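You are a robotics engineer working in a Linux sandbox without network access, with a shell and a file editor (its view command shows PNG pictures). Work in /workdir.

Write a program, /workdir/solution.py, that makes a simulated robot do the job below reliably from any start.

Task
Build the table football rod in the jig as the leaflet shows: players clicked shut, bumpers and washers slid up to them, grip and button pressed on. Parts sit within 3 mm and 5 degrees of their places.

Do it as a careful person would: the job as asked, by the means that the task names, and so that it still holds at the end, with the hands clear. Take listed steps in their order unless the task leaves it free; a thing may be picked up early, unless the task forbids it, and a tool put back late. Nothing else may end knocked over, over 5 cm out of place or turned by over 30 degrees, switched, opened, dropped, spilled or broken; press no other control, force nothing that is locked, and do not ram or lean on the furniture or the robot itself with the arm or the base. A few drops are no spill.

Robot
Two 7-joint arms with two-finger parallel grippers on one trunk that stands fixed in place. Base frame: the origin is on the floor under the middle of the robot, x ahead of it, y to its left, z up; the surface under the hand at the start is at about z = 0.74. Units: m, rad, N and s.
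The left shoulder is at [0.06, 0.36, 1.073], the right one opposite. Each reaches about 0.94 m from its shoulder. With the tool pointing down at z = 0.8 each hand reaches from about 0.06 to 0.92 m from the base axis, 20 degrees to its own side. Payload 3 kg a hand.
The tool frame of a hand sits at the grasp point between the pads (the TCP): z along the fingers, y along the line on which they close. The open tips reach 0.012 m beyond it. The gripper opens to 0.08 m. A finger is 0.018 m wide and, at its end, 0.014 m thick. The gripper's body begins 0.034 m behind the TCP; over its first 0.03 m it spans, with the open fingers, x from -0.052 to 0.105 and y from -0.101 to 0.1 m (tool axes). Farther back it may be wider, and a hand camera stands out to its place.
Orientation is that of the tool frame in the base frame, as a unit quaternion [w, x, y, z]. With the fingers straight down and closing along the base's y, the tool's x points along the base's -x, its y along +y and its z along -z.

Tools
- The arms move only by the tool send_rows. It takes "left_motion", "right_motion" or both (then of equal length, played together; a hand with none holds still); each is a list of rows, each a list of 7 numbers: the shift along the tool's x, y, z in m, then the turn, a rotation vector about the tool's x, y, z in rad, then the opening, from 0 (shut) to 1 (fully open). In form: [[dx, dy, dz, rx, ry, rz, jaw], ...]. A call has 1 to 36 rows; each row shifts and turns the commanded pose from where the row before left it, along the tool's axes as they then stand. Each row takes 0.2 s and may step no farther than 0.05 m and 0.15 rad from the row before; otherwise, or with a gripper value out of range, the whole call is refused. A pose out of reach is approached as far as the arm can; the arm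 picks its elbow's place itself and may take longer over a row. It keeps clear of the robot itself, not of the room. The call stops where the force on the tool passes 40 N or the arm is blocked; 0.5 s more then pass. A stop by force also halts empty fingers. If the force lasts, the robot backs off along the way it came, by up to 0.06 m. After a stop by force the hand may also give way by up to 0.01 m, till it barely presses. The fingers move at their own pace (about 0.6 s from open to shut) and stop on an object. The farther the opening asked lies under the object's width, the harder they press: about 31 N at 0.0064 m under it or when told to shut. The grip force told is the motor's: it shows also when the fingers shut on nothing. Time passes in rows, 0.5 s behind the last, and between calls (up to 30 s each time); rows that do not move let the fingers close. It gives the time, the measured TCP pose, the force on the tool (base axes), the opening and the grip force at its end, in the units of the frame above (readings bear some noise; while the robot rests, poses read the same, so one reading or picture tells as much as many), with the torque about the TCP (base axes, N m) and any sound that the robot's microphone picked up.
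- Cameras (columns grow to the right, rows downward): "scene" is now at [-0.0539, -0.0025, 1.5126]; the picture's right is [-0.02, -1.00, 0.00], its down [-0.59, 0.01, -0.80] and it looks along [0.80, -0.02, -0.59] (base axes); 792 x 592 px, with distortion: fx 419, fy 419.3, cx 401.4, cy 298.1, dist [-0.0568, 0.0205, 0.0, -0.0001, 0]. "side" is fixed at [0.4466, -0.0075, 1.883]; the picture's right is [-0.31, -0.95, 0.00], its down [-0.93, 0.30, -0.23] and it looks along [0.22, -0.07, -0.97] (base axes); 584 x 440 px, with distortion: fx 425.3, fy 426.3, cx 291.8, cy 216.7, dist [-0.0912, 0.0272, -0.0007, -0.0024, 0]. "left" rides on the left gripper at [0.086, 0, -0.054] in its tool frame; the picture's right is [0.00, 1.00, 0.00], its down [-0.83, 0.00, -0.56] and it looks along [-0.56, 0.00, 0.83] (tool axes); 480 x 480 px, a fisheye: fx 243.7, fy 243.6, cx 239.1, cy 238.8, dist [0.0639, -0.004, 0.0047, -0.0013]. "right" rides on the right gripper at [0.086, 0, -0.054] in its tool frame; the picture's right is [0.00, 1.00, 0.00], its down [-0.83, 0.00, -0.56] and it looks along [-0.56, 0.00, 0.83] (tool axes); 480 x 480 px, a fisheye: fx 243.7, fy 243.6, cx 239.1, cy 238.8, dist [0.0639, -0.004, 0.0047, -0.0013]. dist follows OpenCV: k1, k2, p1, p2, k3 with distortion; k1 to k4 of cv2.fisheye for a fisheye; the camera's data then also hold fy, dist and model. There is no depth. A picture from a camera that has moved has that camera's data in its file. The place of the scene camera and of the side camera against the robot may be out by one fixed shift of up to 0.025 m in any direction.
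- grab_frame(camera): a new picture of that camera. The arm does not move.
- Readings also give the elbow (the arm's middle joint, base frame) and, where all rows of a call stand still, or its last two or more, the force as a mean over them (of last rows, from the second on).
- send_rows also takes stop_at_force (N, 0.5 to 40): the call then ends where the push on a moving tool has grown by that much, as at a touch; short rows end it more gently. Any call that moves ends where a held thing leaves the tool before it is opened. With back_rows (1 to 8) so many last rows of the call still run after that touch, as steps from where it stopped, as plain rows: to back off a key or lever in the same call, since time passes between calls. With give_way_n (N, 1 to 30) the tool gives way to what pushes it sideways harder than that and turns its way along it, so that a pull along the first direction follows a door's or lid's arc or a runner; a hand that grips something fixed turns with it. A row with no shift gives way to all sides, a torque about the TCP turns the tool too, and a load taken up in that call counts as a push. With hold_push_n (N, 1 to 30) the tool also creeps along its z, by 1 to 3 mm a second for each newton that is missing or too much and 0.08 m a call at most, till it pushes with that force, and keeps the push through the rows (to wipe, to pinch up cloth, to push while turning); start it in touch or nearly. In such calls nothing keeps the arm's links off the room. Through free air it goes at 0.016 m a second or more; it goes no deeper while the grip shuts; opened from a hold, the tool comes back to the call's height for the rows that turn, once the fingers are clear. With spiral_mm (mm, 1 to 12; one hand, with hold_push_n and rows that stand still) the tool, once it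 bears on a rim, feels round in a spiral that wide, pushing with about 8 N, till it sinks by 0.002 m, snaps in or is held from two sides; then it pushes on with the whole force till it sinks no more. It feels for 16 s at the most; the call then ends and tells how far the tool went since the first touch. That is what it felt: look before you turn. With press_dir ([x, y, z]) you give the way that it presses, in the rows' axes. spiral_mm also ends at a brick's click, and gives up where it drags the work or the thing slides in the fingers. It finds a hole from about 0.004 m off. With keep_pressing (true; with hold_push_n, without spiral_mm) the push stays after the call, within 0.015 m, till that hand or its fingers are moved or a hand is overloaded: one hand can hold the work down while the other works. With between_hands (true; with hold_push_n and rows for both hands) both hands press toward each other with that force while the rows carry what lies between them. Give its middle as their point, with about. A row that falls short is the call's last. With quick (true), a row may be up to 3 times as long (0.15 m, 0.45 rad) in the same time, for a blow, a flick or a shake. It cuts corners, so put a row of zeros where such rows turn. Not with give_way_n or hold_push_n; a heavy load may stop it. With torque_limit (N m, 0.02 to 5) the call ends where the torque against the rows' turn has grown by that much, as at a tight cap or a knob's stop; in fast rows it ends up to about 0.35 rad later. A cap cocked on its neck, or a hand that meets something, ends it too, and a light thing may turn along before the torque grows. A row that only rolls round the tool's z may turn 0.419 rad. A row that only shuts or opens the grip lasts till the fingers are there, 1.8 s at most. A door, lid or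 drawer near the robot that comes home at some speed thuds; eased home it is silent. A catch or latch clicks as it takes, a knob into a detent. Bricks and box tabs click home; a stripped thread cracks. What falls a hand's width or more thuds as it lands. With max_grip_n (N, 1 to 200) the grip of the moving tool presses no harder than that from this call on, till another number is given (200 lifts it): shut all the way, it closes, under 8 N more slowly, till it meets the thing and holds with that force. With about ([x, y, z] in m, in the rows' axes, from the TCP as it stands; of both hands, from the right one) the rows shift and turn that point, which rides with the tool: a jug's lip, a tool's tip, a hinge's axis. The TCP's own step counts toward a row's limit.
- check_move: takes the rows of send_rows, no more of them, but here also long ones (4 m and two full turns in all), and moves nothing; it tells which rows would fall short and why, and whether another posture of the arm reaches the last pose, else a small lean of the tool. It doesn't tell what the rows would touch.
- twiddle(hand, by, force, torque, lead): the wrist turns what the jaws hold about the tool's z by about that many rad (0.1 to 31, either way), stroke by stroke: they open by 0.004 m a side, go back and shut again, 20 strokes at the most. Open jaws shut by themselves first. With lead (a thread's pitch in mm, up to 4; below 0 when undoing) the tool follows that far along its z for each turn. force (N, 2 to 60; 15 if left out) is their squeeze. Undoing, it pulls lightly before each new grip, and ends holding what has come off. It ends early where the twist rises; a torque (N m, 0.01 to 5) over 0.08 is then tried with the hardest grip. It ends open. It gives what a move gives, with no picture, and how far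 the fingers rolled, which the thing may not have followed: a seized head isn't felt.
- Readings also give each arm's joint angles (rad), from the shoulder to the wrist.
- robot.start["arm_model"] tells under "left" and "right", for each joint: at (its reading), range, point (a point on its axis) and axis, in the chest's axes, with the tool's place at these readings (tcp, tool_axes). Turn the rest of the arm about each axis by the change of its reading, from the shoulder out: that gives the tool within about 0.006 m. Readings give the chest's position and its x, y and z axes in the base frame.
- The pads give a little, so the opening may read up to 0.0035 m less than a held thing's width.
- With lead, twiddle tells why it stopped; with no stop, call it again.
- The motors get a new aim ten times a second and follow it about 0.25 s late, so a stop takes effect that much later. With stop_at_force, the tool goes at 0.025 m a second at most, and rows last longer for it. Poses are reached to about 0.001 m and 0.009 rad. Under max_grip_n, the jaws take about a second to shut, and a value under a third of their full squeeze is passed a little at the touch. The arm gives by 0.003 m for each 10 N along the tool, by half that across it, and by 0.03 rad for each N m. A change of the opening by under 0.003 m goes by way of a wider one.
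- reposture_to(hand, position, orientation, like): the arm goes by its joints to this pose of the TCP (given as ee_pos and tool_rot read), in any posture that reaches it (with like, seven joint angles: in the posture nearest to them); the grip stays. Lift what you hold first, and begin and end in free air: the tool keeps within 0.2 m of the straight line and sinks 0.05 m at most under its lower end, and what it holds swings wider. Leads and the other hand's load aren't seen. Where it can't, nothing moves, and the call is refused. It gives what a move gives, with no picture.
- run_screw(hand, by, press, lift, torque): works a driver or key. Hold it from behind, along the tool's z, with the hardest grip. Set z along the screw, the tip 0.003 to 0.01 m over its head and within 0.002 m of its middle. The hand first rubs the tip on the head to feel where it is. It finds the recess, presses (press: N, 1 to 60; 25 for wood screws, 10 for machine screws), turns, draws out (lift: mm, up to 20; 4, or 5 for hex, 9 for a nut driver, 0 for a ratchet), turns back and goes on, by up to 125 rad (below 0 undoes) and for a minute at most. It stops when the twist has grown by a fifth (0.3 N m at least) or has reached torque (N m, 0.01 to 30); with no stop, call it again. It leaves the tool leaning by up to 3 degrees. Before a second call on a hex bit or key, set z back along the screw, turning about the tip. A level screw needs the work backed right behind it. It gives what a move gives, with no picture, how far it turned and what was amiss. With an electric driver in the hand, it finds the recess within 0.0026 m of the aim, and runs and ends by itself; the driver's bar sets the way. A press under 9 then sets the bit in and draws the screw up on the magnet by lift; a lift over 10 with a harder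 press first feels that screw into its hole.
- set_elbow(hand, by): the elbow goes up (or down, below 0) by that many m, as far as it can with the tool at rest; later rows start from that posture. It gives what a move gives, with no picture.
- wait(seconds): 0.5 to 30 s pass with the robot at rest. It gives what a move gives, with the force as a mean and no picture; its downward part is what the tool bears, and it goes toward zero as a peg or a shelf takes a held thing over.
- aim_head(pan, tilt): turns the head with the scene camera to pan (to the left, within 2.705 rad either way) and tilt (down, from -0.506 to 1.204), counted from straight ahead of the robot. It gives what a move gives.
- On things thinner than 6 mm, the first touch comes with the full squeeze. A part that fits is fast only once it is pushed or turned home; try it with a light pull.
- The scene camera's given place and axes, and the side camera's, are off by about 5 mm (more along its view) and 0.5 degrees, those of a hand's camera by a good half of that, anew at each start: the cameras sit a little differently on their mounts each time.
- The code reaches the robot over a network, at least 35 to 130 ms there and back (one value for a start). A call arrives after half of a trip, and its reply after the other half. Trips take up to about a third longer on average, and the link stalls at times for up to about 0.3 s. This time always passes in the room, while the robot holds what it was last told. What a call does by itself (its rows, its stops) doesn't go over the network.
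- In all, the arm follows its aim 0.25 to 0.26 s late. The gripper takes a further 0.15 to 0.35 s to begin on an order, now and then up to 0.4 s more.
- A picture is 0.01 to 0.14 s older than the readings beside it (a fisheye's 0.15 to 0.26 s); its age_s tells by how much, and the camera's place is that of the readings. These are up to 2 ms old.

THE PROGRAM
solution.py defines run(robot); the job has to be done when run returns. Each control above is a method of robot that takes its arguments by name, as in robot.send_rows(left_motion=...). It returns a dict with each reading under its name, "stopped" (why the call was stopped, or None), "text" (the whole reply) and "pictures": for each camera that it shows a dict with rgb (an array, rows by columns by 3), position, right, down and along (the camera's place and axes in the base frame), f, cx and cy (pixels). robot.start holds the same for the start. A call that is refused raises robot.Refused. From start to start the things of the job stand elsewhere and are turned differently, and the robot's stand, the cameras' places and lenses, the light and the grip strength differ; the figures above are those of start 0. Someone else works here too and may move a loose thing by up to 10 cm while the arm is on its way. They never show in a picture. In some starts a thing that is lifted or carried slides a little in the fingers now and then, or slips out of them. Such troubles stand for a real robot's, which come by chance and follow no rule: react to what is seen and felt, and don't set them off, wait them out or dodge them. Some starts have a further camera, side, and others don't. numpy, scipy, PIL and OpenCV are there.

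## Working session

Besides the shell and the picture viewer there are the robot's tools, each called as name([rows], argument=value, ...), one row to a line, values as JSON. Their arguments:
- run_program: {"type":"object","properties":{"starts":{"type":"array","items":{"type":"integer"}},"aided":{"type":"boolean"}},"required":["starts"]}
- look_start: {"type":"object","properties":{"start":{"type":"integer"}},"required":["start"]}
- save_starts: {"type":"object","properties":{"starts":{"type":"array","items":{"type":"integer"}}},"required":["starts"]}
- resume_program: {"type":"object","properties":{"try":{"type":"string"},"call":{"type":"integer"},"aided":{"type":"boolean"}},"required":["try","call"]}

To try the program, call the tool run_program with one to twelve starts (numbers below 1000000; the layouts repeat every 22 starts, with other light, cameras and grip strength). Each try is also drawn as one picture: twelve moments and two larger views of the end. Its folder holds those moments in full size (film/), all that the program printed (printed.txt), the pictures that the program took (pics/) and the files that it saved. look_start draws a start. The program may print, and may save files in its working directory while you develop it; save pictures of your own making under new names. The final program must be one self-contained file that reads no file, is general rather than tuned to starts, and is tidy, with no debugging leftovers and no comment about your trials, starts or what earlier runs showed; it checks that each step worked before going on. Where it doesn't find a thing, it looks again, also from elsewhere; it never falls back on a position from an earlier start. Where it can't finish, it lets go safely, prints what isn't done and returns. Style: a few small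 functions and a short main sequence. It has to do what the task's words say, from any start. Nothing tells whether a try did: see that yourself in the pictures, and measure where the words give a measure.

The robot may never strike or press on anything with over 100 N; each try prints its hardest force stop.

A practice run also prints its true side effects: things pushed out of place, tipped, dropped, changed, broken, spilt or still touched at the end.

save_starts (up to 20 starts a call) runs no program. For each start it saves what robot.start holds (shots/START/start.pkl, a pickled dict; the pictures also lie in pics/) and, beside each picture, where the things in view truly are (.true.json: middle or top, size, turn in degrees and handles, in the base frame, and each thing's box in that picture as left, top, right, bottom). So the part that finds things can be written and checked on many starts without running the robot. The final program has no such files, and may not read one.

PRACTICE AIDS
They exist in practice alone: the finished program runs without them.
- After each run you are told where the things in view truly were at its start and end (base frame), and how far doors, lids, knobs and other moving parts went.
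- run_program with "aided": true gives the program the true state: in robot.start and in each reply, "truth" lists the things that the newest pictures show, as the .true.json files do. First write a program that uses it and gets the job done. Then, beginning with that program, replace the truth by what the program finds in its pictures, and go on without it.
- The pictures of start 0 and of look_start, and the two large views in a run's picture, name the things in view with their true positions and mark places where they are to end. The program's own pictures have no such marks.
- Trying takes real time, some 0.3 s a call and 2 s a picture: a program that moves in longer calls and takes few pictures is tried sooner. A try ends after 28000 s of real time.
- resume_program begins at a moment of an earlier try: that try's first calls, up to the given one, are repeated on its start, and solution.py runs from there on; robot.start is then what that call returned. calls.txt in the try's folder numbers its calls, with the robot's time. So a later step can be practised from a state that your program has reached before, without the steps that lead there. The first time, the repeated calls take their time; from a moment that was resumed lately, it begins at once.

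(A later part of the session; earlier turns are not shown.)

```bash
cd /workdir/dev; cat geo.py fitdev.py m_nest.py m2.py; cat mont.py
```

```text
import numpy as np,cv2,pickle
from scipy.spatial.transform import Rotation as Rot
np.set_printoptions(precision=4, suppress=True, linewidth=160)
def load(f): return pickle.load(open(f,'rb'))
def axes(pic):
    M=np.array([pic['right'],pic['down'],pic['along']]).T
    u,_,v=np.linalg.svd(M); return u@v
def project(pic,P):
    q=(np.asarray(P,float)-pic['position'])@axes(pic)
    k=pic['dist']
    if pic['model']=='fisheye':
        r=np.hypot(q[...,0],q[...,1])+1e-12; t=np.arctan2(r,q[...,2]); t2=t*t
        s=t*(1+t2*(k[0]+t2*(k[1]+t2*(k[2]+t2*k[3]))))/r
        x,y=q[...,0]*s,q[...,1]*s
    else:
        x,y=q[...,0]/q[...,2],q[...,1]/q[...,2]; r2=x*x+y*y; s=1+r2*(k[0]+r2*(k[1]+r2*k[4]))
        x,y=x*s+2*k[2]*x*y+k[3]*(r2+2*x*x),y*s+k[2]*(r2+2*y*y)+2*k[3]*x*y
    return np.stack([pic['f']*x+pic['cx'],pic['fy']*y+pic['cy']],-1)
def ray(pic,uv):
    uv=np.asarray(uv,float); x=(uv[...,0]-pic['cx'])/pic['f']; y=(uv[...,1]-pic['cy'])/pic['fy']; k=pic['dist']
    d=np.hypot(x,y)+1e-12; t=d.copy()
    for _ in range(20):
        t2=t*t; t=d/(1+t2*(k[0]+t2*(k[1]+t2*(k[2]+t2*k[3]))))
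    return np.stack([x/d*np.sin(t),y/d*np.sin(t),np.cos(t)],-1)@axes(pic).T
def ortho(pic,o,u,v,ur,vr,res,grid=0.01):
    # picture of the plane o+a*u+b*v, a to the right, b upward
    a=np.arange(ur[0],ur[1],res); b=np.arange(vr[1],vr[0],-res)
    P=np.array(o)+a[None,:,None]*np.array(u,float)+b[:,None,None]*np.array(v,float)
    m=project(pic,P).astype(np.float32)
    im=cv2.remap(pic['rgb'][:,:,::-1],m[...,0],m[...,1],cv2.INTER_CUBIC).copy()
    if grid:
        for g in np.arange(np.ceil(ur[0]/grid),ur[1]/grid)*grid:
            x=int(round((g-ur[0])/res)); im[::6,x:x+1]=(0,255,0); cv2.putText(im,f'{g*1000:.0f}',(x+1,10),0,0.35,(0,255,255),1)
        for g in np.arange(np.ceil(vr[0]/grid),vr[1]/grid)*grid:
            y=int(round((vr[1]-g)/res)); im[y:y+1,::6]=(0,255,0); cv2.putText(im,f'{g*1000:.0f}',(0,y-1),0,0.35,(0,255,255),1)
    return im
def qm(q): return Rot.from_quat([q[1],q[2],q[3],q[0]]).as_matrix()
from ba import *
def seg(a,b,n,step=0.002,trim=0.0015):
    a,b=np.array(a,float),np.array(b,float); L=np.linalg.norm(b-a); t=(b-a)/L
    k=n if isinstance(n,int) else None
    return a,b
def sample(img,uv):
    return cv2.remap(img,uv[...,0].astype(np.float32),uv[...,1].astype(np.float32),cv2.INTER_LINEAR)
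def visible(pic,uv):
    return (uv[:,1]<385)&(uv[:,1]>4)&(uv[:,0]>4)&(uv[:,0]<475)&(np.hypot(*(uv-240).T)<262)&~((uv[:,1]>295)&(abs(uv[:,0]-240)>75))
def hits(pic,P,T,N,W,reach):
    uv=project(pic,P); t=project(pic,P+1e-4*T)-uv; t/=np.linalg.norm(t,axis=1)[:,None]
    n=np.c_[-t[:,1],t[:,0]]; n*=np.sign(((project(pic,P+1e-4*N)-uv)*n).sum(1))[:,None]
    s=np.arange(-reach-1.5,reach+1.51,0.5)
    img=pic['rgb'].astype(np.float32)
    prof=sum(sample(img,uv[:,None]+s[None,:,None]*n[:,None]+k*t[:,None]) for k in (-1,0,1))/3
    f=(prof*W[:,None]).sum(2); g=f[:,4:]-f[:,:-4]; s=s[2:-2]
    k=g[:,1:-1].argmax(1)+1; i=np.arange(len(k)); a,b,c=g[i,k-1],g[i,k],g[i,k+1]
    off=s[k]+0.5*np.clip(0.5*(a-c)/np.minimum(a-2*b+c,-1e-6),-1,1)
    ok=visible(pic,uv)&(b>10)&(b>=a)&(b>=c)
    return uv+off[:,None]*n,n,ok
def line(a,b,nrm,k,trim=0.12):
    a,b=np.array(a,float),np.array(b,float); t=(b-a)/np.linalg.norm(b-a)
    P=a+np.linspace(trim,1-trim,k)[:,None]*(b-a); return P,np.tile(t,(k,1)),np.tile(np.array(nrm,float),(k,1))
def disc(c,r,k,a0=0,a1=2*np.pi):
    a=np.linspace(a0,a1,k,endpoint=False); N=np.c_[np.cos(a),np.sin(a),0*a]
    return np.array(c)+r*N,np.c_[-N[:,1],N[:,0],0*a],N
def cat(L): return [np.vstack(x) for x in zip(*L)]
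def solve(pics,model,x0,reaches=(5,3,2,2),nm=6,show=None,prior=None):
    x=np.array(x0,float)
    for reach in reaches:
        H=[]
        for p in pics:
            q=mount(p,x[:6]*1e-3); P,T,N,W=model(x[6:],q['position']); H.append(hits(q,P,T,N,W,reach))
        def f(x):
            out=[]
            for p,(h,n,ok) in zip(pics,H):
                q=mount(p,x[:6]*1e-3); out.append((((project(q,model(x[6:],q['position'])[0])-h)*n).sum(1))[ok])
            return np.r_[np.concatenate(out),(x-x0)*(0.02 if prior is None else prior)]
        s=least_squares(f,x,loss='cauchy',f_scale=0.3 if reach<4 else 1); x=s.x
    r=s.fun[:-len(x)]
    print('n',len(r),'med',np.median(abs(r)).round(3))
    return x,H
A0=np.array([[0,1,0],[-.8268,0,-.5625],[-.5625,0,.8268]]).T
u_,_,v_=np.linalg.svd(A0);A0=u_@v_
def loadh(f,h):
    p=load(f); R=axes(p)@A0.T; p['given']=p['position']; p['R']=R; p['tcp']=np.array(p[h+'_ee_pos']); p['position']=p['tcp']+R@np.array([0.086,0,-0.054]); p['w']=p[h+'_width']; return p
import glob
def group(run,pre,h): return [loadh(f,h) for f in sorted(glob.glob(f'../runs/{run}/{pre}[0-9]*.pkl'))]
def draw(pic,m,model,y,H=None,sc=4,pad=25):
    q=mount(pic,np.array(m)*1e-3); uv=project(q,model(y,q['position'])[0])
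    ok=(uv>0).all(1)&(uv<479).all(1)
    lo=np.maximum(uv[ok].min(0)-pad,0).astype(int); hi=np.minimum(uv[ok].max(0)+pad,479).astype(int)
    im=cv2.resize(pic['rgb'][lo[1]:hi[1],lo[0]:hi[0],::-1],None,fx=sc,fy=sc,interpolation=cv2.INTER_CUBIC)
    for u in uv: cv2.circle(im,tuple(((u-lo+.5)*sc-.5).round().astype(int)),1,(0,255,0),-1)
    if H is not None:
        for u in H[0][H[2]]: cv2.circle(im,tuple(((u-lo+.5)*sc-.5).round().astype(int)),1,(255,0,255),-1)
    return im
def tile(ims,cols,out):
    H=max(i.shape[0] for i in ims);W=max(i.shape[1] for i in ims);rows=(len(ims)+cols-1)//cols
    M=np.zeros((rows*H,cols*W,3),np.uint8)
    for k,i in enumerate(ims): M[k//cols*H:k//cols*H+i.shape[0],k%cols*W:k%cols*W+i.shape[1]]=i
    cv2.imwrite(out,M)
from fitdev import *
def model(x,eye):
    X,Y,Z,yaw,pitch,hf,hl,hs,ht,u1,u2,u3,u4,r=x
    L=[]
    for s in (-1,1):
        L+=[line((u1,s*hl,0),(u2,s*hl,0),(0,s,0),8),line((u3,s*ht,0),(u4,s*ht,0),(0,s,0),10),line((u2,s*hl,0),(u2,s*hs,0),(-1,0,0),2,0.35),line((u2+2,s*hs,0),(u3,s*hs,0),(0,s,0),4),
            line((u3,s*hs,0),(u3,s*ht,0),(-1,0,0),1,0.5),line((u1-10,s*hf,0),(u1,s*hf,0),(0,s,0),3)]
    L+=[line((u4,-8,0),(u4,8,0),(1,0,0),5),disc((0,0,0),r,20)]
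    P,T,N=cat(L); R=Rot.from_rotvec([0,0,yaw*1e-3]).as_matrix()
    P=np.vstack([P+(0,k*pitch,0) for k in (-1,0,1)]);T=np.tile(T,(3,1));N=np.tile(N,(3,1))
    return (P@R.T+(X,Y,Z))*1e-3,T,N,np.tile([0.7,0.5,-0.2],(len(P),1))
if __name__=='__main__':
  pics=[load('../runs/006_start0/n%d.pkl'%i) for i in range(15)]
  x0=[2.5,2.2,0,1.5,-.5,2.5, 838.5,-129,780,0,170,9.3,7.6,12,15,-96.5,-71.5,-52,-13.5,10.3]
  x,H=solve(pics,model,x0,(6,4,3,2,2)); print(x[:6],x[6:])
  for sub in (0,3,5,7,10),(1,6,8,9,13),(2,4,11,12,14):
    pr=np.r_[[.02]*10,[100]*10]
    y,_=solve([pics[i] for i in sub],model,x,(2,2),prior=pr); print(y[:10])
  for p,(h,n,ok) in zip(pics,H):
    q=mount(p,x[:6]*1e-3); r=((project(q,model(x[6:],0)[0])-h)*n).sum(1)[ok]; w=abs(r)<1
    print(ok.sum(),np.median(abs(r)).round(2),np.linalg.lstsq(n[ok][w],r[w],rcond=None)[0].round(2),end=' | ')
from m_nest import *
ims=[]
x0=np.array([2.5,2.2,0,1.5,-.5,2.5, 839.5,-129.7,780,0,170,9.3,7.65,12.35,15.05,-98,-73.4,-53.55,-13.8,10.65])
pr=np.r_[[.02]*10,[100]*10]
for h,pics in ('right',group('007_start0','rn','right')+group('006_start0','n','right')),('left',group('007_start0','ln','left')):
    print(h,'bias',np.mean([p['given']-p['position'] for p in pics],0)*1000,np.std([p['given']-p['position'] for p in pics],0)*1000)
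    if h=='left': x0[:6]=0
    x,H=solve(pics,model,x0,(9,6,4,3,2,2),prior=pr); print(x[:6],x[6:]); np.save(f'mount_{h}.npy',x[:6]*1e-3)
    if h=='right':
        y,_=solve(pics[:8],model,x,(2,2),prior=pr); print(y[:11])
    def fing(y,eye):
        hx,z0,z1,yb=y; L=[]
        for s in -1,1:
            L+=[line((hx,s*yb,z0),(hx,s*yb,z1),(0,s,0),8),line((hx,s*42,z1),(hx,s*yb,z1),(0,0,1),4),line((-hx,s*42,z0),(-hx,s*yb,z0),(-1,0,0),4),line((-hx,s*yb,z0),(hx,s*yb,z0),(0,s,0),6)]
        P,T,N=cat(L); return P*1e-3,T,N,np.tile([.33,.33,.33],(len(P),1))
    import fitdev
    vis=fitdev.visible; fitdev.visible=lambda p,uv:uv[:,0]>0
    loc=[]
    for p in pics[:8]:
        q=dict(p); q['position']=np.array([0.086,0,-0.054]); q['right'],q['down'],q['along']=A0.T; loc.append(q)
    y,_=solve(loc,fing,np.r_[x[:6],8.7,-6,12,48],(9,6,3,2,2),prior=np.r_[[1000]*6,[.02]*4]); print('finger',y[6:],pics[0]['w'])
    fitdev.visible=vis
    ims.append(draw(loc[0],x[:6],fing,y[6:],_[0],sc=5))
tile(ims,1,'/tmp/a.png')
import sys,pickle,cv2,numpy as np
# mont.py out scale cols files...
out,sc,cols=sys.argv[1],float(sys.argv[2]),int(sys.argv[3])
ims=[]
for f in sys.argv[4:]:
    crop=None
    if ':' in f: f,c=f.split(':'); crop=[int(v) for v in c.split(',')]
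    im=pickle.load(open(f,'rb'))['rgb'][:,:,::-1] if f.endswith('.pkl') else cv2.imread(f)
    if crop: im=im[crop[1]:crop[3],crop[0]:crop[2]]
    im=cv2.resize(im,None,fx=sc,fy=sc,interpolation=cv2.INTER_CUBIC if sc>1 else cv2.INTER_AREA)
    cv2.putText(im,f.split('/')[-1][:-4],(4,14),0,0.5,(0,255,255),1)
    ims.append(im)
H=max(i.shape[0] for i in ims);W=max(i.shape[1] for i in ims)
rows=(len(ims)+cols-1)//cols
M=np.zeros((rows*H,cols*W,3),np.uint8)
for k,i in enumerate(ims): M[k//cols*H:k//cols*H+i.shape[0],k%cols*W:k%cols*W+i.shape[1]]=i
cv2.imwrite(out,M)
```

```bash
cd /workdir; cat dev/ba.py; cat truth.py; python3 truth.py | head -40; ls runs/007_start0 runs/012_start0 runs/006_start0; cat runs/012_start0/printed.txt | tail -40
```

```text
from geo import *
from scipy.optimize import least_squares
import itertools,sys
def mount(pic,m):
    q=dict(pic); A=axes(pic); B=A@Rot.from_rotvec(m[3:6]).as_matrix()
    q['position']=pic['position']+A@m[:3]; q['right'],q['down'],q['along']=B.T
    return q
def tri(pics,uvs):
    A=np.zeros((3,3));b=np.zeros(3)
    for p,uv in zip(pics,uvs):
        d=ray(p,uv);M=np.eye(3)-np.outer(d,d);A+=M;b+=M@p['position']
    return np.linalg.solve(A,b)
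if __name__=='__main__':
    R='../runs/006_start0/'
    pics=[load(R+'n%d.pkl'%i) for i in range(15)]
    sift=cv2.SIFT_create(contrastThreshold=0.01)
    res=0.0004; F=[]
    for p in pics:
        im=ortho(p,(0,0,0.765),(1,0,0),(0,1,0),(0.55,1.0),(-0.55,0.05),res,0)
        k,d=sift.detectAndCompute(cv2.cvtColor(im,cv2.COLOR_BGR2GRAY),None)
        P=np.array([[0.55+a.pt[0]*res-res*.25,0.05-a.pt[1]*res+res*.25,0.765] for a in k]); uv=project(p,P)
        ok=(uv[:,1]<395)&(uv[:,1]>5)&(np.hypot(*(uv-240).T)<235)&~((uv[:,1]>290)&((abs(uv[:,0]-240)>70)))&(np.array([a.size for a in k])<10)
        F.append((P[ok],uv[ok],d[ok]))
    M=[]
    for i,j in itertools.combinations(range(15),2):
        for a,b in cv2.BFMatcher().knnMatch(F[i][2],F[j][2],k=2):
            if a.distance<0.7*b.distance and np.linalg.norm(F[i][0][a.queryIdx]-F[j][0][a.trainIdx])<0.03:
                M.append((i,j,*F[i][1][a.queryIdx],*F[j][1][a.trainIdx]))
    M=np.array(M);print(len(M))
    I,J=M[:,0].astype(int),M[:,1].astype(int)
    def resid(ps):
        d1=np.zeros((len(M),3));d2=d1.copy();c1=d1.copy();c2=d1.copy()
        for k,p in enumerate(ps):
            d1[I==k]=ray(p,M[I==k,2:4]);c1[I==k]=p['position'];d2[J==k]=ray(p,M[J==k,4:6]);c2[J==k]=p['position']
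        n=np.cross(d1,d2);n/=np.linalg.norm(n,axis=1)[:,None]
        return ((c2-c1)*n).sum(1)*1000
    def alt(p):
        q=dict(p);q['position']=np.array(p['right_ee_pos'])+qm(p['right_tool_rot'])@np.array([0.086,0,-0.054]);return q
    for name,ps in ('given',pics),('tcp',[alt(p) for p in pics]):
        s=least_squares(lambda m:resid([mount(p,m) for p in ps]),np.zeros(6),loss='cauchy',f_scale=0.3,x_scale=1e-3)
        print(name,s.x*1000,np.median(abs(s.fun)),np.median(abs(resid(ps))))
        if name=='given': np.save('m0.npy',s.x)
        def f(x):
            return np.r_[resid([mount(p,x[:6]+x[6+6*k:12+6*k]) for k,p in enumerate(ps)]),x[6:]*300]
        s=least_squares(f,np.r_[s.x,np.zeros(90)],loss='cauchy',f_scale=0.3,x_scale=1e-3)
        print(s.x[:6]*1000,np.median(abs(s.fun[:len(M)])),'per view sd',(s.x[6:].reshape(-1,6)*1000).std(0))
import json,glob,pickle,sys
for n in range(24):
    th={}
    for f in glob.glob(f'shots/{n}/pics/*.true.json'):
        for t in json.load(open(f))['things']:
            th[(t['name'],tuple(t['centre']))]=t
    s=pickle.load(open(f'shots/{n}/start.pkl','rb'))
    print('==',n,list(s['pictures']),s['left_ee_pos'],s['right_ee_pos'], s['chest position'])
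    print('  ',' | '.join(f"{k[0][:6]} {k[1][0]:.3f} {k[1][1]:.3f} {k[1][2]:.3f} {t['yaw']:.0f}" for k,t in sorted(th.items())))
== 0 ['scene', 'right', 'left', 'side'] [0.4825, 0.0503, 1.0256] [0.5651, -0.398, 1.0476] [0.0001, 0.0001, 1.073]
   end bu 0.641 -0.199 0.761 134 | nylon  0.641 0.056 0.763 -180 | nylon  0.642 -0.316 0.763 -180 | pegged 0.641 0.116 0.749 -115 | pegged 0.672 0.287 0.749 170 | pegged 0.776 0.279 0.749 8 | rubber 0.639 -0.265 0.763 0 | rubber 0.639 0.005 0.763 0 | steel  0.905 -0.130 0.777 90 | stripe 0.624 -0.427 0.746 -24 | stripe 0.714 -0.464 0.746 -2 | stripe 0.766 -0.668 0.746 107 | wooden 0.641 -0.100 0.762 180
== 1 ['scene', 'right', 'left', 'side'] [0.4786, 0.0808, 1.0248] [0.4401, -0.3564, 1.0249] [0.0, 0.0, 1.073]
   end bu 0.641 -0.199 0.761 134 | nylon  0.641 0.056 0.763 -180 | nylon  0.642 -0.316 0.763 -180 | pegged 0.624 0.179 0.749 -34 | pegged 0.646 0.299 0.749 -73 | pegged 0.841 0.239 0.749 170 | rubber 0.639 -0.265 0.763 0 | rubber 0.639 0.005 0.763 0 | steel  0.905 -0.130 0.777 90 | stripe 0.580 -0.186 0.746 -178 | stripe 0.709 -0.524 0.746 -115 | stripe 0.854 -0.471 0.746 -109 | wooden 0.641 -0.100 0.762 180
== 2 ['scene', 'right', 'left', 'side'] [0.5068, 0.1427, 1.0894] [0.4535, -0.3496, 1.0349] [-0.0001, -0.0, 1.0731]
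   end bu 0.641 -0.199 0.761 134 | nylon  0.641 0.056 0.763 -180 | nylon  0.642 -0.316 0.763 -180 | pegged 0.636 0.201 0.749 114 | pegged 0.755 0.308 0.749 -121 | pegged 0.818 0.180 0.749 39 | rubber 0.639 -0.265 0.763 0 | rubber 0.639 0.005 0.763 0 | steel  0.905 -0.130 0.777 90 | stripe 0.635 -0.415 0.746 110 | stripe 0.641 -0.568 0.746 122 | stripe 0.863 -0.470 0.746 0 | wooden 0.641 -0.100 0.762 180
== 3 ['scene', 'right', 'left', 'side'] [0.6261, 0.1269, 1.0082] [0.4609, -0.3022, 1.0913] [0.0001, 0.0002, 1.0729]
   end bu 0.641 -0.199 0.761 134 | nylon  0.641 0.056 0.763 -180 | nylon  0.642 -0.316 0.763 -180 | pegged 0.582 0.144 0.749 172 | pegged 0.703 0.351 0.749 -69 | pegged 0.798 0.188 0.749 44 | rubber 0.639 -0.265 0.763 0 | rubber 0.639 0.005 0.763 0 | steel  0.905 -0.130 0.777 90 | stripe 0.635 -0.422 0.746 -62 | stripe 0.664 -0.571 0.746 -162 | stripe 0.811 -0.450 0.746 -133 | wooden 0.641 -0.100 0.762 180
== 4 ['scene', 'right', 'left', 'side'] [0.627, 0.1612, 1.0651] [0.5148, -0.374, 1.0559] [-0.0002, -0.0001, 1.0728]
   end bu 0.641 -0.199 0.761 134 | nylon  0.641 -0.316 0.763 -180 | nylon  0.641 0.056 0.763 -180 | pegged 0.625 0.165 0.749 -24 | pegged 0.717 0.352 0.749 24 | pegged 0.750 0.197 0.749 -139 | rubber 0.639 -0.265 0.763 0 | rubber 0.639 0.005 0.763 0 | steel  0.905 -0.130 0.777 90 | stripe 0.581 -0.426 0.746 164 | stripe 0.720 -0.406 0.746 -89 | stripe 0.723 -0.616 0.746 28 | wooden 0.641 -0.100 0.762 180
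== 5 ['scene', 'right', 'left', 'side'] [0.5005, 0.12, 1.03] [0.4259, -0.2983, 1.0023] [0.0001, 0.0001, 1.073]
   end bu 0.641 -0.199 0.761 134 | nylon  0.641 0.056 0.763 -180 | nylon  0.642 -0.316 0.763 -180 | pegged 0.610 0.331 0.749 22 | pegged 0.631 0.144 0.749 146 | pegged 0.751 0.304 0.749 -146 | rubber 0.639 -0.265 0.763 0 | rubber 0.639 0.005 0.763 0 | steel  0.905 -0.130 0.777 90 | stripe 0.641 -0.435 0.747 -87 | stripe 0.643 -0.578 0.746 -140 | stripe 0.791 -0.497 0.746 -174 | wooden 0.641 -0.100 0.762 180
== 6 ['scene', 'right', 'left', 'side'] [0.5712, 0.131, 1.0189] [0.4764, -0.3877, 1.0351] [0.0, 0.0001, 1.073]
   end bu 0.641 -0.199 0.761 134 | nylon  0.641 -0.316 0.763 -180 | nylon  0.641 0.056 0.763 -180 | pegged 0.627 0.193 0.749 45 | pegged 0.739 0.328 0.749 108 | pegged 0.801 0.185 0.749 -166 | rubber 0.639 -0.265 0.763 0 | rubber 0.639 0.005 0.763 0 | steel  0.905 -0.130 0.777 90 | stripe 0.659 -0.374 0.746 -110 | stripe 0.711 -0.457 0.746 -94 | stripe 0.759 -0.587 0.746 137 | wooden 0.641 -0.100 0.762 180
== 7 ['scene', 'right', 'left', 'side'] [0.67, 0.1194, 0.9941] [0.4452, -0.3147, 1.0764] [-0.0001, -0.0002, 1.0728]
   end bu 0.641 -0.249 0.761 134 | nylon  0.641 0.006 0.763 -180 | nylon  0.642 -0.366 0.763 -180 | pegged 0.682 0.312 0.749 -11 | pegged 0.706 0.077 0.749 -67 | pegged 0.729 0.199 0.749 -91 | rubber 0.639 -0.315 0.763 0 | rubber 0.639 -0.045 0.763 0 | steel  0.905 -0.180 0.777 90 | stripe 0.609 -0.481 0.746 162 | stripe 0.738 -0.544 0.746 80 | stripe 0.745 -0.643 0.746 84 | wooden 0.641 -0.150 0.762 180
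== 8 ['scene', 'right', 'left', 'side'] [0.6311, 0.1746, 1.0037] [0.4866, -0.3602, 1.0624] [-0.0001, -0.0001, 1.0728]
   end bu 0.641 -0.199 0.761 134 | nylon  0.641 -0.316 0.763 -180 | nylon  0.641 0.056 0.763 -180 | pegged 0.640 0.356 0.749 103 | pegged 0.719 0.145 0.749 124 | pegged 0.832 0.256 0.749 179 | rubber 0.639 -0.265 0.763 0 | rubber 0.639 0.005 0.763 0 | steel  0.905 -0.130 0.777 90 | stripe 0.629 -0.549 0.746 -150 | stripe 0.650 -0.432 0.746 74 | stripe 0.832 -0.436 0.746 -82 | wooden 0.641 -0.100 0.762 180
== 9 ['scene', 'right', 'left', 'side'] [0.4652, 0.2191, 0.9971] [0.5082, -0.1867, 1.0285] [0.0, 0.0001, 1.073]
   end bu 0.641 0.001 0.761 134 | nylon  0.641 -0.116 0.763 -180 | nylon  0.641 0.256 0.763 -180 | pegged 0.642 0.355 0.749 176 | pegged 0.756 0.527 0.749 -90 | pegged 0.786 0.399 0.749 -117 | rubber 0.639 -0.065 0.763 0 | rubber 0.639 0.205 0.763 0 | steel  0.905 0.070 0.777 90 | stripe 0.611 -0.205 0.746 -100 | stripe 0.627 -0.379 0.746 158 | stripe 0.806 -0.285 0.746 -177 | wooden 0.641 0.100 0.762 180
== 10 ['scene', 'right', 'left', 'side'] [0.6052, 0.1372, 1.0969] [0.459, -0.2922, 1.0712] [0.0, 0.0001, 1.0729]
   end bu 0.641 -0.199 0.761 134 | nylon  0.641 0.056 0.763 -180 | nylon  0.642 -0.316 0.763 -180 | pegged 0.582 -0.014 0.749 5 | pegged 0.663 0.149 0.749 82 | pegged 0.740 0.309 0.749 23 | rubber 0.639 -0.265 0.763 0 | rubber 0.639 0.005 0.763 0 | steel  0.905 -0.130 0.777 90 | stripe 0.629 -0.390 0.746 -47 | stripe 0.731 -0.526 0.747 -89 | stripe 0.745 -0.607 0.746 -111 | wooden 0.641 -0.100 0.762 180
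== 11 ['scene', 'right', 'left', 'side'] [0.4782, 0.0822, 0.9971] [0.4549, -0.2613, 1.0782] [0.0, 0.0001, 1.0731]
   end bu 0.641 -0.199 0.761 134 | nylon  0.641 0.056 0.763 -180 | nylon  0.642 -0.316 0.763 -180 | pegged 0.562 0.066 0.749 6 | pegged 0.629 0.345 0.749 119 | pegged 0.774 0.217 0.749 -158 | rubber 0.639 -0.265 0.763 0 | rubber 0.639 0.005 0.763 0 | steel  0.905 -0.130 0.777 90 | stripe 0.687 -0.438 0.746 -50 | stripe 0.712 -0.541 0.746 -93 | stripe 0.847 -0.475 0.746 167 | wooden 0.641 -0.100 0.762 180
== 12 ['scene', 'right', 'left', 'side'] [0.5995, 0.1288, 1.0842] [0.5314, -0.4255, 1.0661] [0.0002, 0.0002, 1.0728]
   end bu 0.641 -0.199 0.761 134 | nylon  0.641 -0.316 0.763 -180 | nylon  0.641 0.056 0.763 -180 | pegged 0.639 0.398 0.749 65 | pegged 0.801 0.139 0.749 -69 | pegged 0.814 0.276 0.749 -75 | rubber 0.639 -0.265 0.763 0 | rubber 0.639 0.005 0.763 0 | steel  0.905 -0.130 0.777 90 | stripe 0.597 -0.501 0.746 178 | stripe 0.707 -0.445 0.746 53 | stripe 0.761 -0.609 0.746 -28 | wooden 0.641 -0.100 0.762 180
== 13 ['scene', 'right', 'left', 'side'] [0.4064, 0.0585, 1.0893] [0.5119, -0.2936, 1.086] [0.0001, 0.0001, 1.073]
   end bu 0.641 -0.199 0.761 134 | nylon  0.641 0.056 0.763 -180 | nylon  0.642 -0.316 0.763 -180 | pegged 0.570 -0.105 0.749 -171 | pegged 0.640 0.191 0.749 106 | pegged 0.739 0.369 0.749 -103 | rubber 0.639 -0.265 0.763 0 | rubber 0.639 0.005 0.763 0 | steel  0.905 -0.130 0.777 90 | stripe 0.583 -0.366 0.746 -1 | stripe 0.736 -0.612 0.746 -67 | stripe 0.820 -0.453 0.746 -165 | wooden 0.641 -0.100 0.762 180
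== 14 ['scene', 'right', 'left', 'side'] [0.408, 0.0452, 1.0682] [0.407, -0.3633, 1.0509] [-0.0, -0.0, 1.073]
   end bu 0.641 -0.249 0.761 134 | nylon  0.641 0.006 0.763 -180 | nylon  0.642 -0.366 0.763 -180 | pegged 0.670 0.215 0.749 -101 | pegged 0.680 0.113 0.749 -81 | pegged 0.871 0.162 0.749 -65 | rubber 0.639 -0.315 0.763 0 | rubber 0.639 -0.045 0.763 0 | steel  0.905 -0.180 0.777 90 | stripe 0.682 -0.612 0.746 -94 | stripe 0.687 -0.490 0.746 -137 | stripe 0.832 -0.498 0.746 -171 | wooden 0.641 -0.150 0.762 180
== 15 ['scene', 'right', 'left', 'side'] [0.5867, 0.1711, 1.0583] [0.4979, -0.3995, 1.0765] [0.0001, 0.0, 1.073]
   end bu 0.641 -0.199 0.761 134 | nylon  0.641 0.056 0.763 -180 | nylon  0.642 -0.316 0.763 -180 | pegged 0.673 0.127 0.749 -69 | pegged 0.760 0.353 0.749 -105 | pegged 0.770 0.218 0.749 -88 | rubber 0.639 -0.265 0.763 0 | rubber 0.639 0.005 0.763 0 | steel  0.905 -0.130 0.777 90 | stripe 0.582 -0.187 0.746 6 | stripe 0.625 -0.497 0.746 74 | stripe 0.772 -0.470 0.746 -3 | wooden 0.641 -0.100 0.762 180
== 16 ['scene', 'right', 'left', 'side'] [0.6744, 0.0346, 1.0589] [0.5433, -0.4015, 1.0349] [-0.0002, -0.0002, 1.0728]
   end bu 0.641 -0.249 0.761 134 | nylon  0.641 0.006 0.763 -180 | nylon  0.642 -0.366 0.763 -180 | pegged 0.683 0.310 0.749 -121 | pegged 0.695 0.145 0.749 -61 | pegged 0.832 0.162 0.749 -176 | rubber 0.639 -0.315 0.763 0 | rubber 0.639 -0.045 0.763 0 | steel  0.905 -0.180 0.777 90 | stripe 0.627 -0.428 0.746 94 | stripe 0.673 -0.602 0.746 103 | stripe 0.824 -0.504 0.746 118 | wooden 0.641 -0.150 0.762 180
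== 17 ['scene', 'right', 'left', 'side'] [0.4632, 0.2433, 1.0633] [0.4984, -0.2172, 1.02] [-0.0001, 0.0, 1.073]
   end bu 0.641 0.001 0.761 134 | nylon  0.641 0.256 0.763 -180 | nylon  0.642 -0.116 0.763 -180 | pegged 0.694 0.462 0.749 74 | pegged 0.744 0.343 0.749 -115 | pegged 0.790 0.566 0.749 126 | rubber 0.638 0.205 0.763 0 | rubber 0.639 -0.065 0.763 0 | steel  0.905 0.070 0.777 90 | stripe 0.671 -0.387 0.746 16 | stripe 0.677 -0.223 0.746 -131 | stripe 0.796 -0.379 0.746 122 | wooden 0.641 0.100 0.762 180
== 18 ['scene', 'right', 'left', 'side'] [0.5118, 0.1573, 1.0302] [0.492, -0.3177, 0.9983] [0.0001, 0.0, 1.073]
   end bu 0.641 -0.199 0.761 134 | nylon  0.641 0.056 0.763 -180 | nylon  0.642 -0.316 0.763 -180 | pegged 0.671 0.177 0.749 -68 | pegged 0.791 0.299 0.749 -143 | pegged 0.824 0.165 0.749 133 | rubber 0.639 -0.265 0.763 0 | rubber 0.639 0.005 0.763 0 | steel  0.905 -0.130 0.777 90 | stripe 0.635 -0.557 0.746 129 | stripe 0.669 -0.460 0.746 -80 | stripe 0.822 -0.411 0.746 -70 | wooden 0.641 -0.100 0.762 180
== 19 ['scene', 'right', 'left', 'side'] [0.6239, 0.2141, 1.0909] [0.5472, -0.3271, 1.0219] [-0.0001, -0.0002, 1.073]
   end bu 0.641 -0.149 0.761 134 | nylon  0.641 -0.266 0.763 -180 | nylon  0.641 0.106 0.763 -180 | pegged 0.676 0.249 0.749 58 | pegged 0.752 0.445 0.749 100 | pegged 0.824 0.246 0.749 179 | rubber 0.639 -0.215 0.763 0 | rubber 0.639 0.055 0.763 0 | steel  0.905 -0.080 0.777 90 | stripe 0.685 -0.339 0.746 -99 | stripe 0.700 -0.577 0.746 -145 | stripe 0.782 -0.445 0.747 -99 | wooden 0.641 -0.050 0.762 180
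runs/006_start0:
calls.txt
film
film.png
n0.pkl
n1.pkl
n10.pkl
n11.pkl
n12.pkl
n13.pkl
n14.pkl
n2.pkl
n3.pkl
n4.pkl
n5.pkl
n6.pkl
n7.pkl
n8.pkl
n9.pkl
pics
printed.txt
solution.py

runs/007_start0:
calls.txt
film
film.png
lb0.pkl
lb1.pkl
lb2.pkl
lb3.pkl
ln1.pkl
ln2.pkl
ln3.pkl
ln4.pkl
ln5.pkl
ln6.pkl
ln7.pkl
lp0.pkl
lp1.pkl
lp2.pkl
lp3.pkl
lp4.pkl
lp5.pkl
lp6.pkl
lr0.pkl
lr1.pkl
lr2.pkl
pics
printed.txt
rb0.pkl
rb1.pkl
rb2.pkl
rb3.pkl
rb4.pkl
rb5.pkl
rg0.pkl
rg1.pkl
rg2.pkl
rg3.pkl
rg4.pkl
rg5.pkl
rn0.pkl
rn1.pkl
rn2.pkl
rn3.pkl
rn4.pkl
rn6.pkl
rn7.pkl
rn8.pkl
rr0.pkl
rr1.pkl
rr3.pkl
rs0.pkl
rs1.pkl
rs2.pkl
rs3.pkl
rs4.pkl
rs5.pkl
solution.py

runs/012_start0:
b1.pkl
b4.pkl
c1.pkl
c4.pkl
calls.txt
end.pkl
film
film.png
g1.pkl
g2.pkl
g4.pkl
pics
printed.txt
solution.py
    grip [ 809.  -539.8  796.4] [ 0.   0.5 -1.3] [-0.02  0.03 -0.02] 27.7  
    grip [ 809.1 -539.2  796.4] [ 0.1 -0.7 -0.9] [-0.03 -0.01 -0.01] 27.7  
    grip [ 809.2 -537.7  795.9] [ 0.1 -0.4 -0.6] [ 0.   -0.01 -0.02] 27.7  
    grip [ 809.1 -534.8  796. ] [ 0.2 -0.4  0. ] [ 0.02  0.   -0.01] 27.7  
    grip [ 809.1 -531.3  795.8] [ 0.   0.2 -0.3] [-0.01 -0.01  0.01] 27.7  
    grip [ 809.4 -529.1  795.6] [ 0.7 -0.2 -0.6] [ 0.   -0.01 -0.01] 27.7  
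    grip [ 809.4 -526.1  795.5] [-0.1  0.  -0.4] [ 0.01 -0.02 -0.01] 27.7  
    grip [ 809.3 -522.7  795.3] [-0.2 -1.3  0. ] [ 0.03 -0.02  0.  ] 27.7  
    grip [ 809.1 -521.1  795.4] [ 1.1 -4.1 -1.2] [ 0.01  0.   -0.03] 27.7  
    grip [ 809.2 -516.   794.6] [ 0.1 -0.7 -1.1] [ 0.04 -0.01 -0.01] 27.7  
    grip [ 809.2 -515.1  795.2] [ 0.3 -3.7 -1. ] [0.08 0.   0.02] 27.7  
    grip [ 809.4 -510.8  794.7] [ 1.  -1.8 -1.2] [ 0.04 -0.03 -0.04] 27.7  
    grip [ 809.5 -507.9  794.7] [-0.2 -3.1 -1.4] [0.12 0.   0.  ] 27.7  
    grip [ 809.4 -504.8  795. ] [-0.1 -1.9 -1.9] [0.02 0.02 0.04] 27.7  
    grip [ 809.3 -502.   794.5] [-0.4 -1.8 -0.8] [ 0.07  0.03 -0.03] 27.7  
    grip [ 809.3 -500.2  794.1] [ 0.8 -4.2 -1.7] [ 0.05  0.02 -0.05] 27.7  ['heard: snap']
    grip [ 809.8 -500.   793.8] [ 0.7 -9.1 -1.6] [0.09 0.02 0.07] 27.7  
    grip [ 809.6 -499.8  794. ] [  0.1 -13.1  -1.9] [ 0.06  0.   -0.01] 27.7  
    grip [ 809.5 -499.7  794.1] [  0.9 -16.9  -0.9] [0.02 0.06 0.05] 27.7  
    grip [ 809.7 -496.2  794.6] [  0.8 -16.   -0.8] [0.   0.01 0.03] 27.599999999999998  
    grip [ 810.1 -496.1  794.5] [ -1.  -20.2   0.3] [ 0.02 -0.01  0.05] 27.599999999999998  
    grip [ 809.8 -490.6  795.2] [  0.6 -16.2   0.2] [-0.03 -0.01 -0.01] 27.599999999999998  
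    grip [ 809.6 -490.5  795.2] [  1.8 -21.1  -0.7] [0.02 0.   0.03] 28.099999999999998  
    grip [ 809.7 -488.   795.2] [  1.9 -21.7  -0.7] [-0.05 -0.02  0.02] 27.5  
    grip [ 809.7 -486.7  795.4] [  1.3 -23.6   0.8] [-0.04  0.02  0.01] 27.5  
   truth [('steel r', [0.81, -0.162, 0.793], 2.0, 90), ('wooden ', [0.81, -0.5, 0.793], 180.0, 90)]
   truth [('steel r', [0.81, -0.163, 0.793], 3.0, 90), ('wooden ', [0.81, -0.501, 0.793], 180.0, 90)]
401 at r [ 639.6 -205.   763.5] err [-1.03  0.   -0.48] [0.08 0.27 0.  ] F [ 0.3  0.8 -0.6] T [-0.05 -0.03  0.  ] w 46.3 g 0.0  ['stops so far: 2, the hardest at 40 N']
404 shut r [ 638.6 -204.9  763.1] err [-2.03  0.1  -0.88] [0.15 0.51 0.17] F [-5.1 -0.6  1.6] T [0.01 0.41 0.15] w 28.4 g 30.5  ['stops so far: 2, the hardest at 40 N']
    button [ 639.4 -208.3  765.7] [-0.6 -0.1  2.2] [ 0.07 -0.11 -0.09] 27.799999999999997  
    button [ 639.4 -208.3  765.7] [-1.1 -2.6  1.4] [-0.03  0.36  0.1 ] 27.799999999999997  
    button [ 639.4 -208.3  765.7] [-0.9 -4.9  1.5] [-0.01  0.06  0.02] 27.799999999999997  
    button [ 639.4 -208.2  765.7] [ 1.1 -8.6  1.1] [-0.08  0.2   0.1 ] 27.799999999999997  
    button [ 639.4 -208.2  765.7] [ -0.1 -10.4   0.7] [-0.11 -0.12  0.  ] 27.799999999999997  
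    button [ 639.4 -208.2  765.6] [ -2.7 -14.9   1.9] [-0.09 -0.12  0.08] 27.799999999999997  
    button [ 639.4 -208.2  765.6] [ -0.6 -16.7   1.5] [-0.12 -0.18  0.1 ] 27.799999999999997  
    button [ 639.4 -208.1  765.6] [ -0.1 -20.    0. ] [-0.25  0.05  0.17] 27.799999999999997  
    button [ 639.4 -208.1  765.6] [ -1.6 -21.6   0.7] [-0.29 -0.21  0.08] 27.799999999999997  
    button [ 639.4 -208.   765.6] [ -2.5 -26.5   1.3] [-0.28  0.18  0.17] 27.799999999999997  
   truth [('steel r', [0.81, -0.163, 0.793], 3.0, 90), ('wooden ', [0.81, -0.501, 0.793], 180.0, 90), ('end but', [0.64, -0.198, 0.761], 172.0, 94)]
```

View /workdir/start0/pics/000_scene.png

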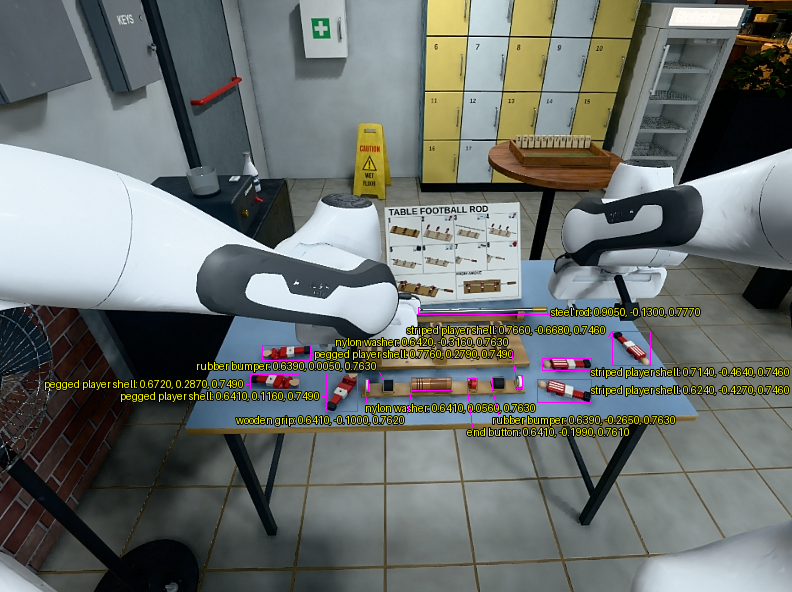

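View /workdir/start0/pics/000_side.png

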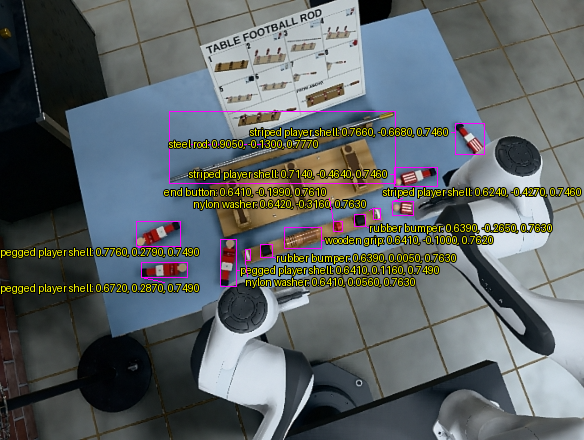

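```bash
cd /workdir/dev; python3 mont.py /tmp/a.png 1 4 ../runs/007_start0/rb[0-5].pkl ../runs/007_start0/rg[0-5].pkl
```

```text
(no output)
```

View /tmp/a.png

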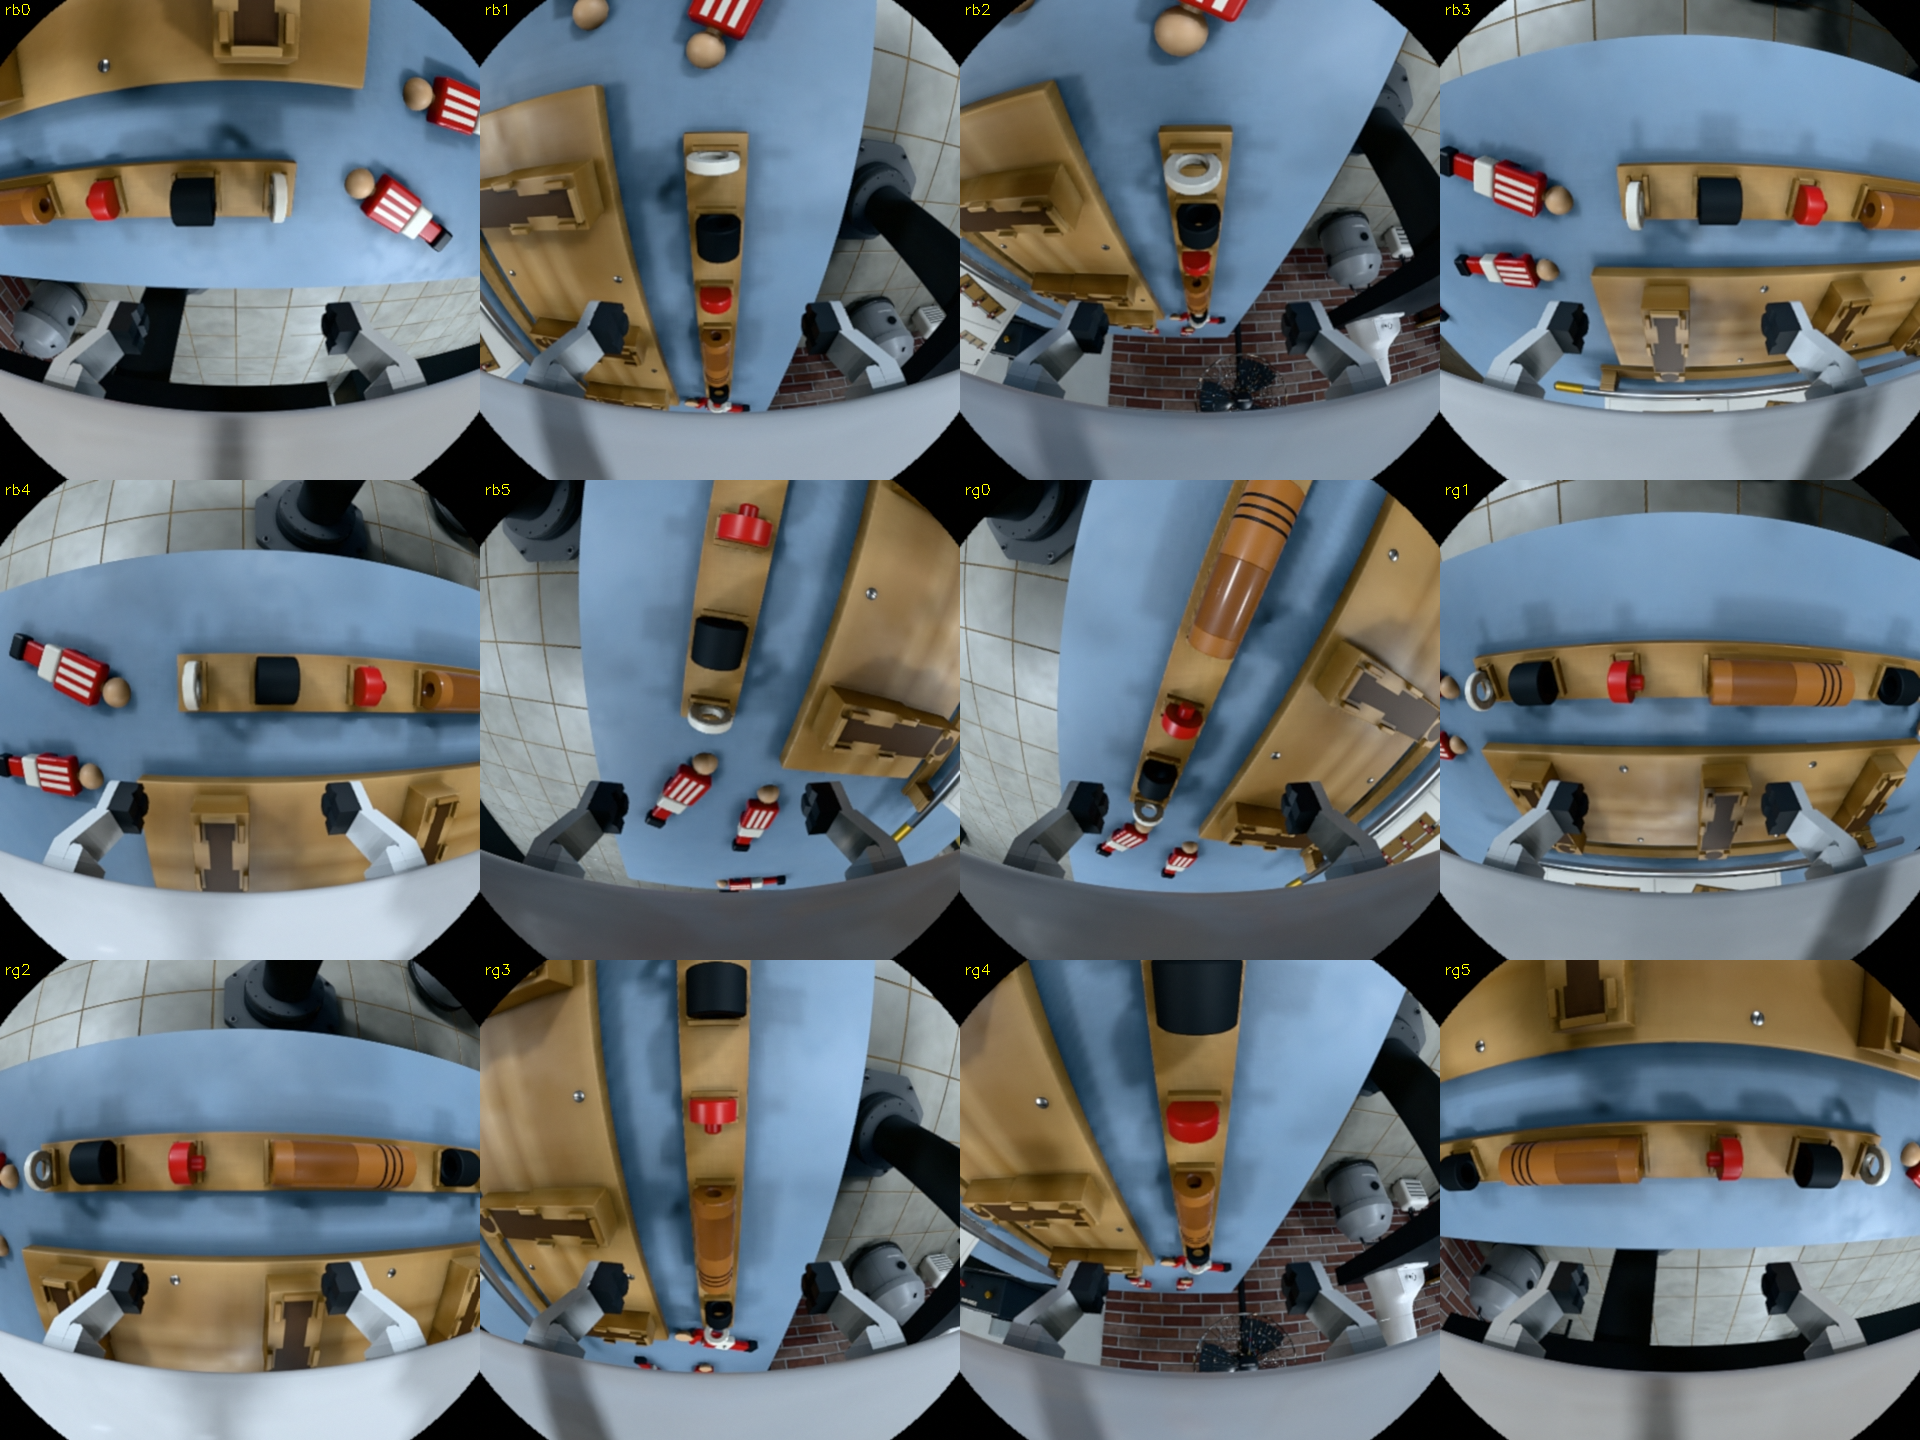

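```bash
cd /workdir/dev; R=../runs/007_start0; python3 mont.py /tmp/a.png 6 4 $R/rb0.pkl:65,160,145,240 $R/rb4.pkl:330,165,410,245 $R/rb5.pkl:225,5,305,85 $R/rg0.pkl:180,200,260,280 $R/rg1.pkl:145,160,225,240 $R/rg3.pkl:195,110,275,190 $R/rg4.pkl:195,120,275,200 $R/rg5.pkl:245,160,325,240 $R/rb2.pkl:195,125,275,205 $R/rb5.pkl:190,190,270,270 $R/rg2.pkl:55,160,135,240 $R/rg0.pkl:220,110,300,190
```

```text
(no output)
```

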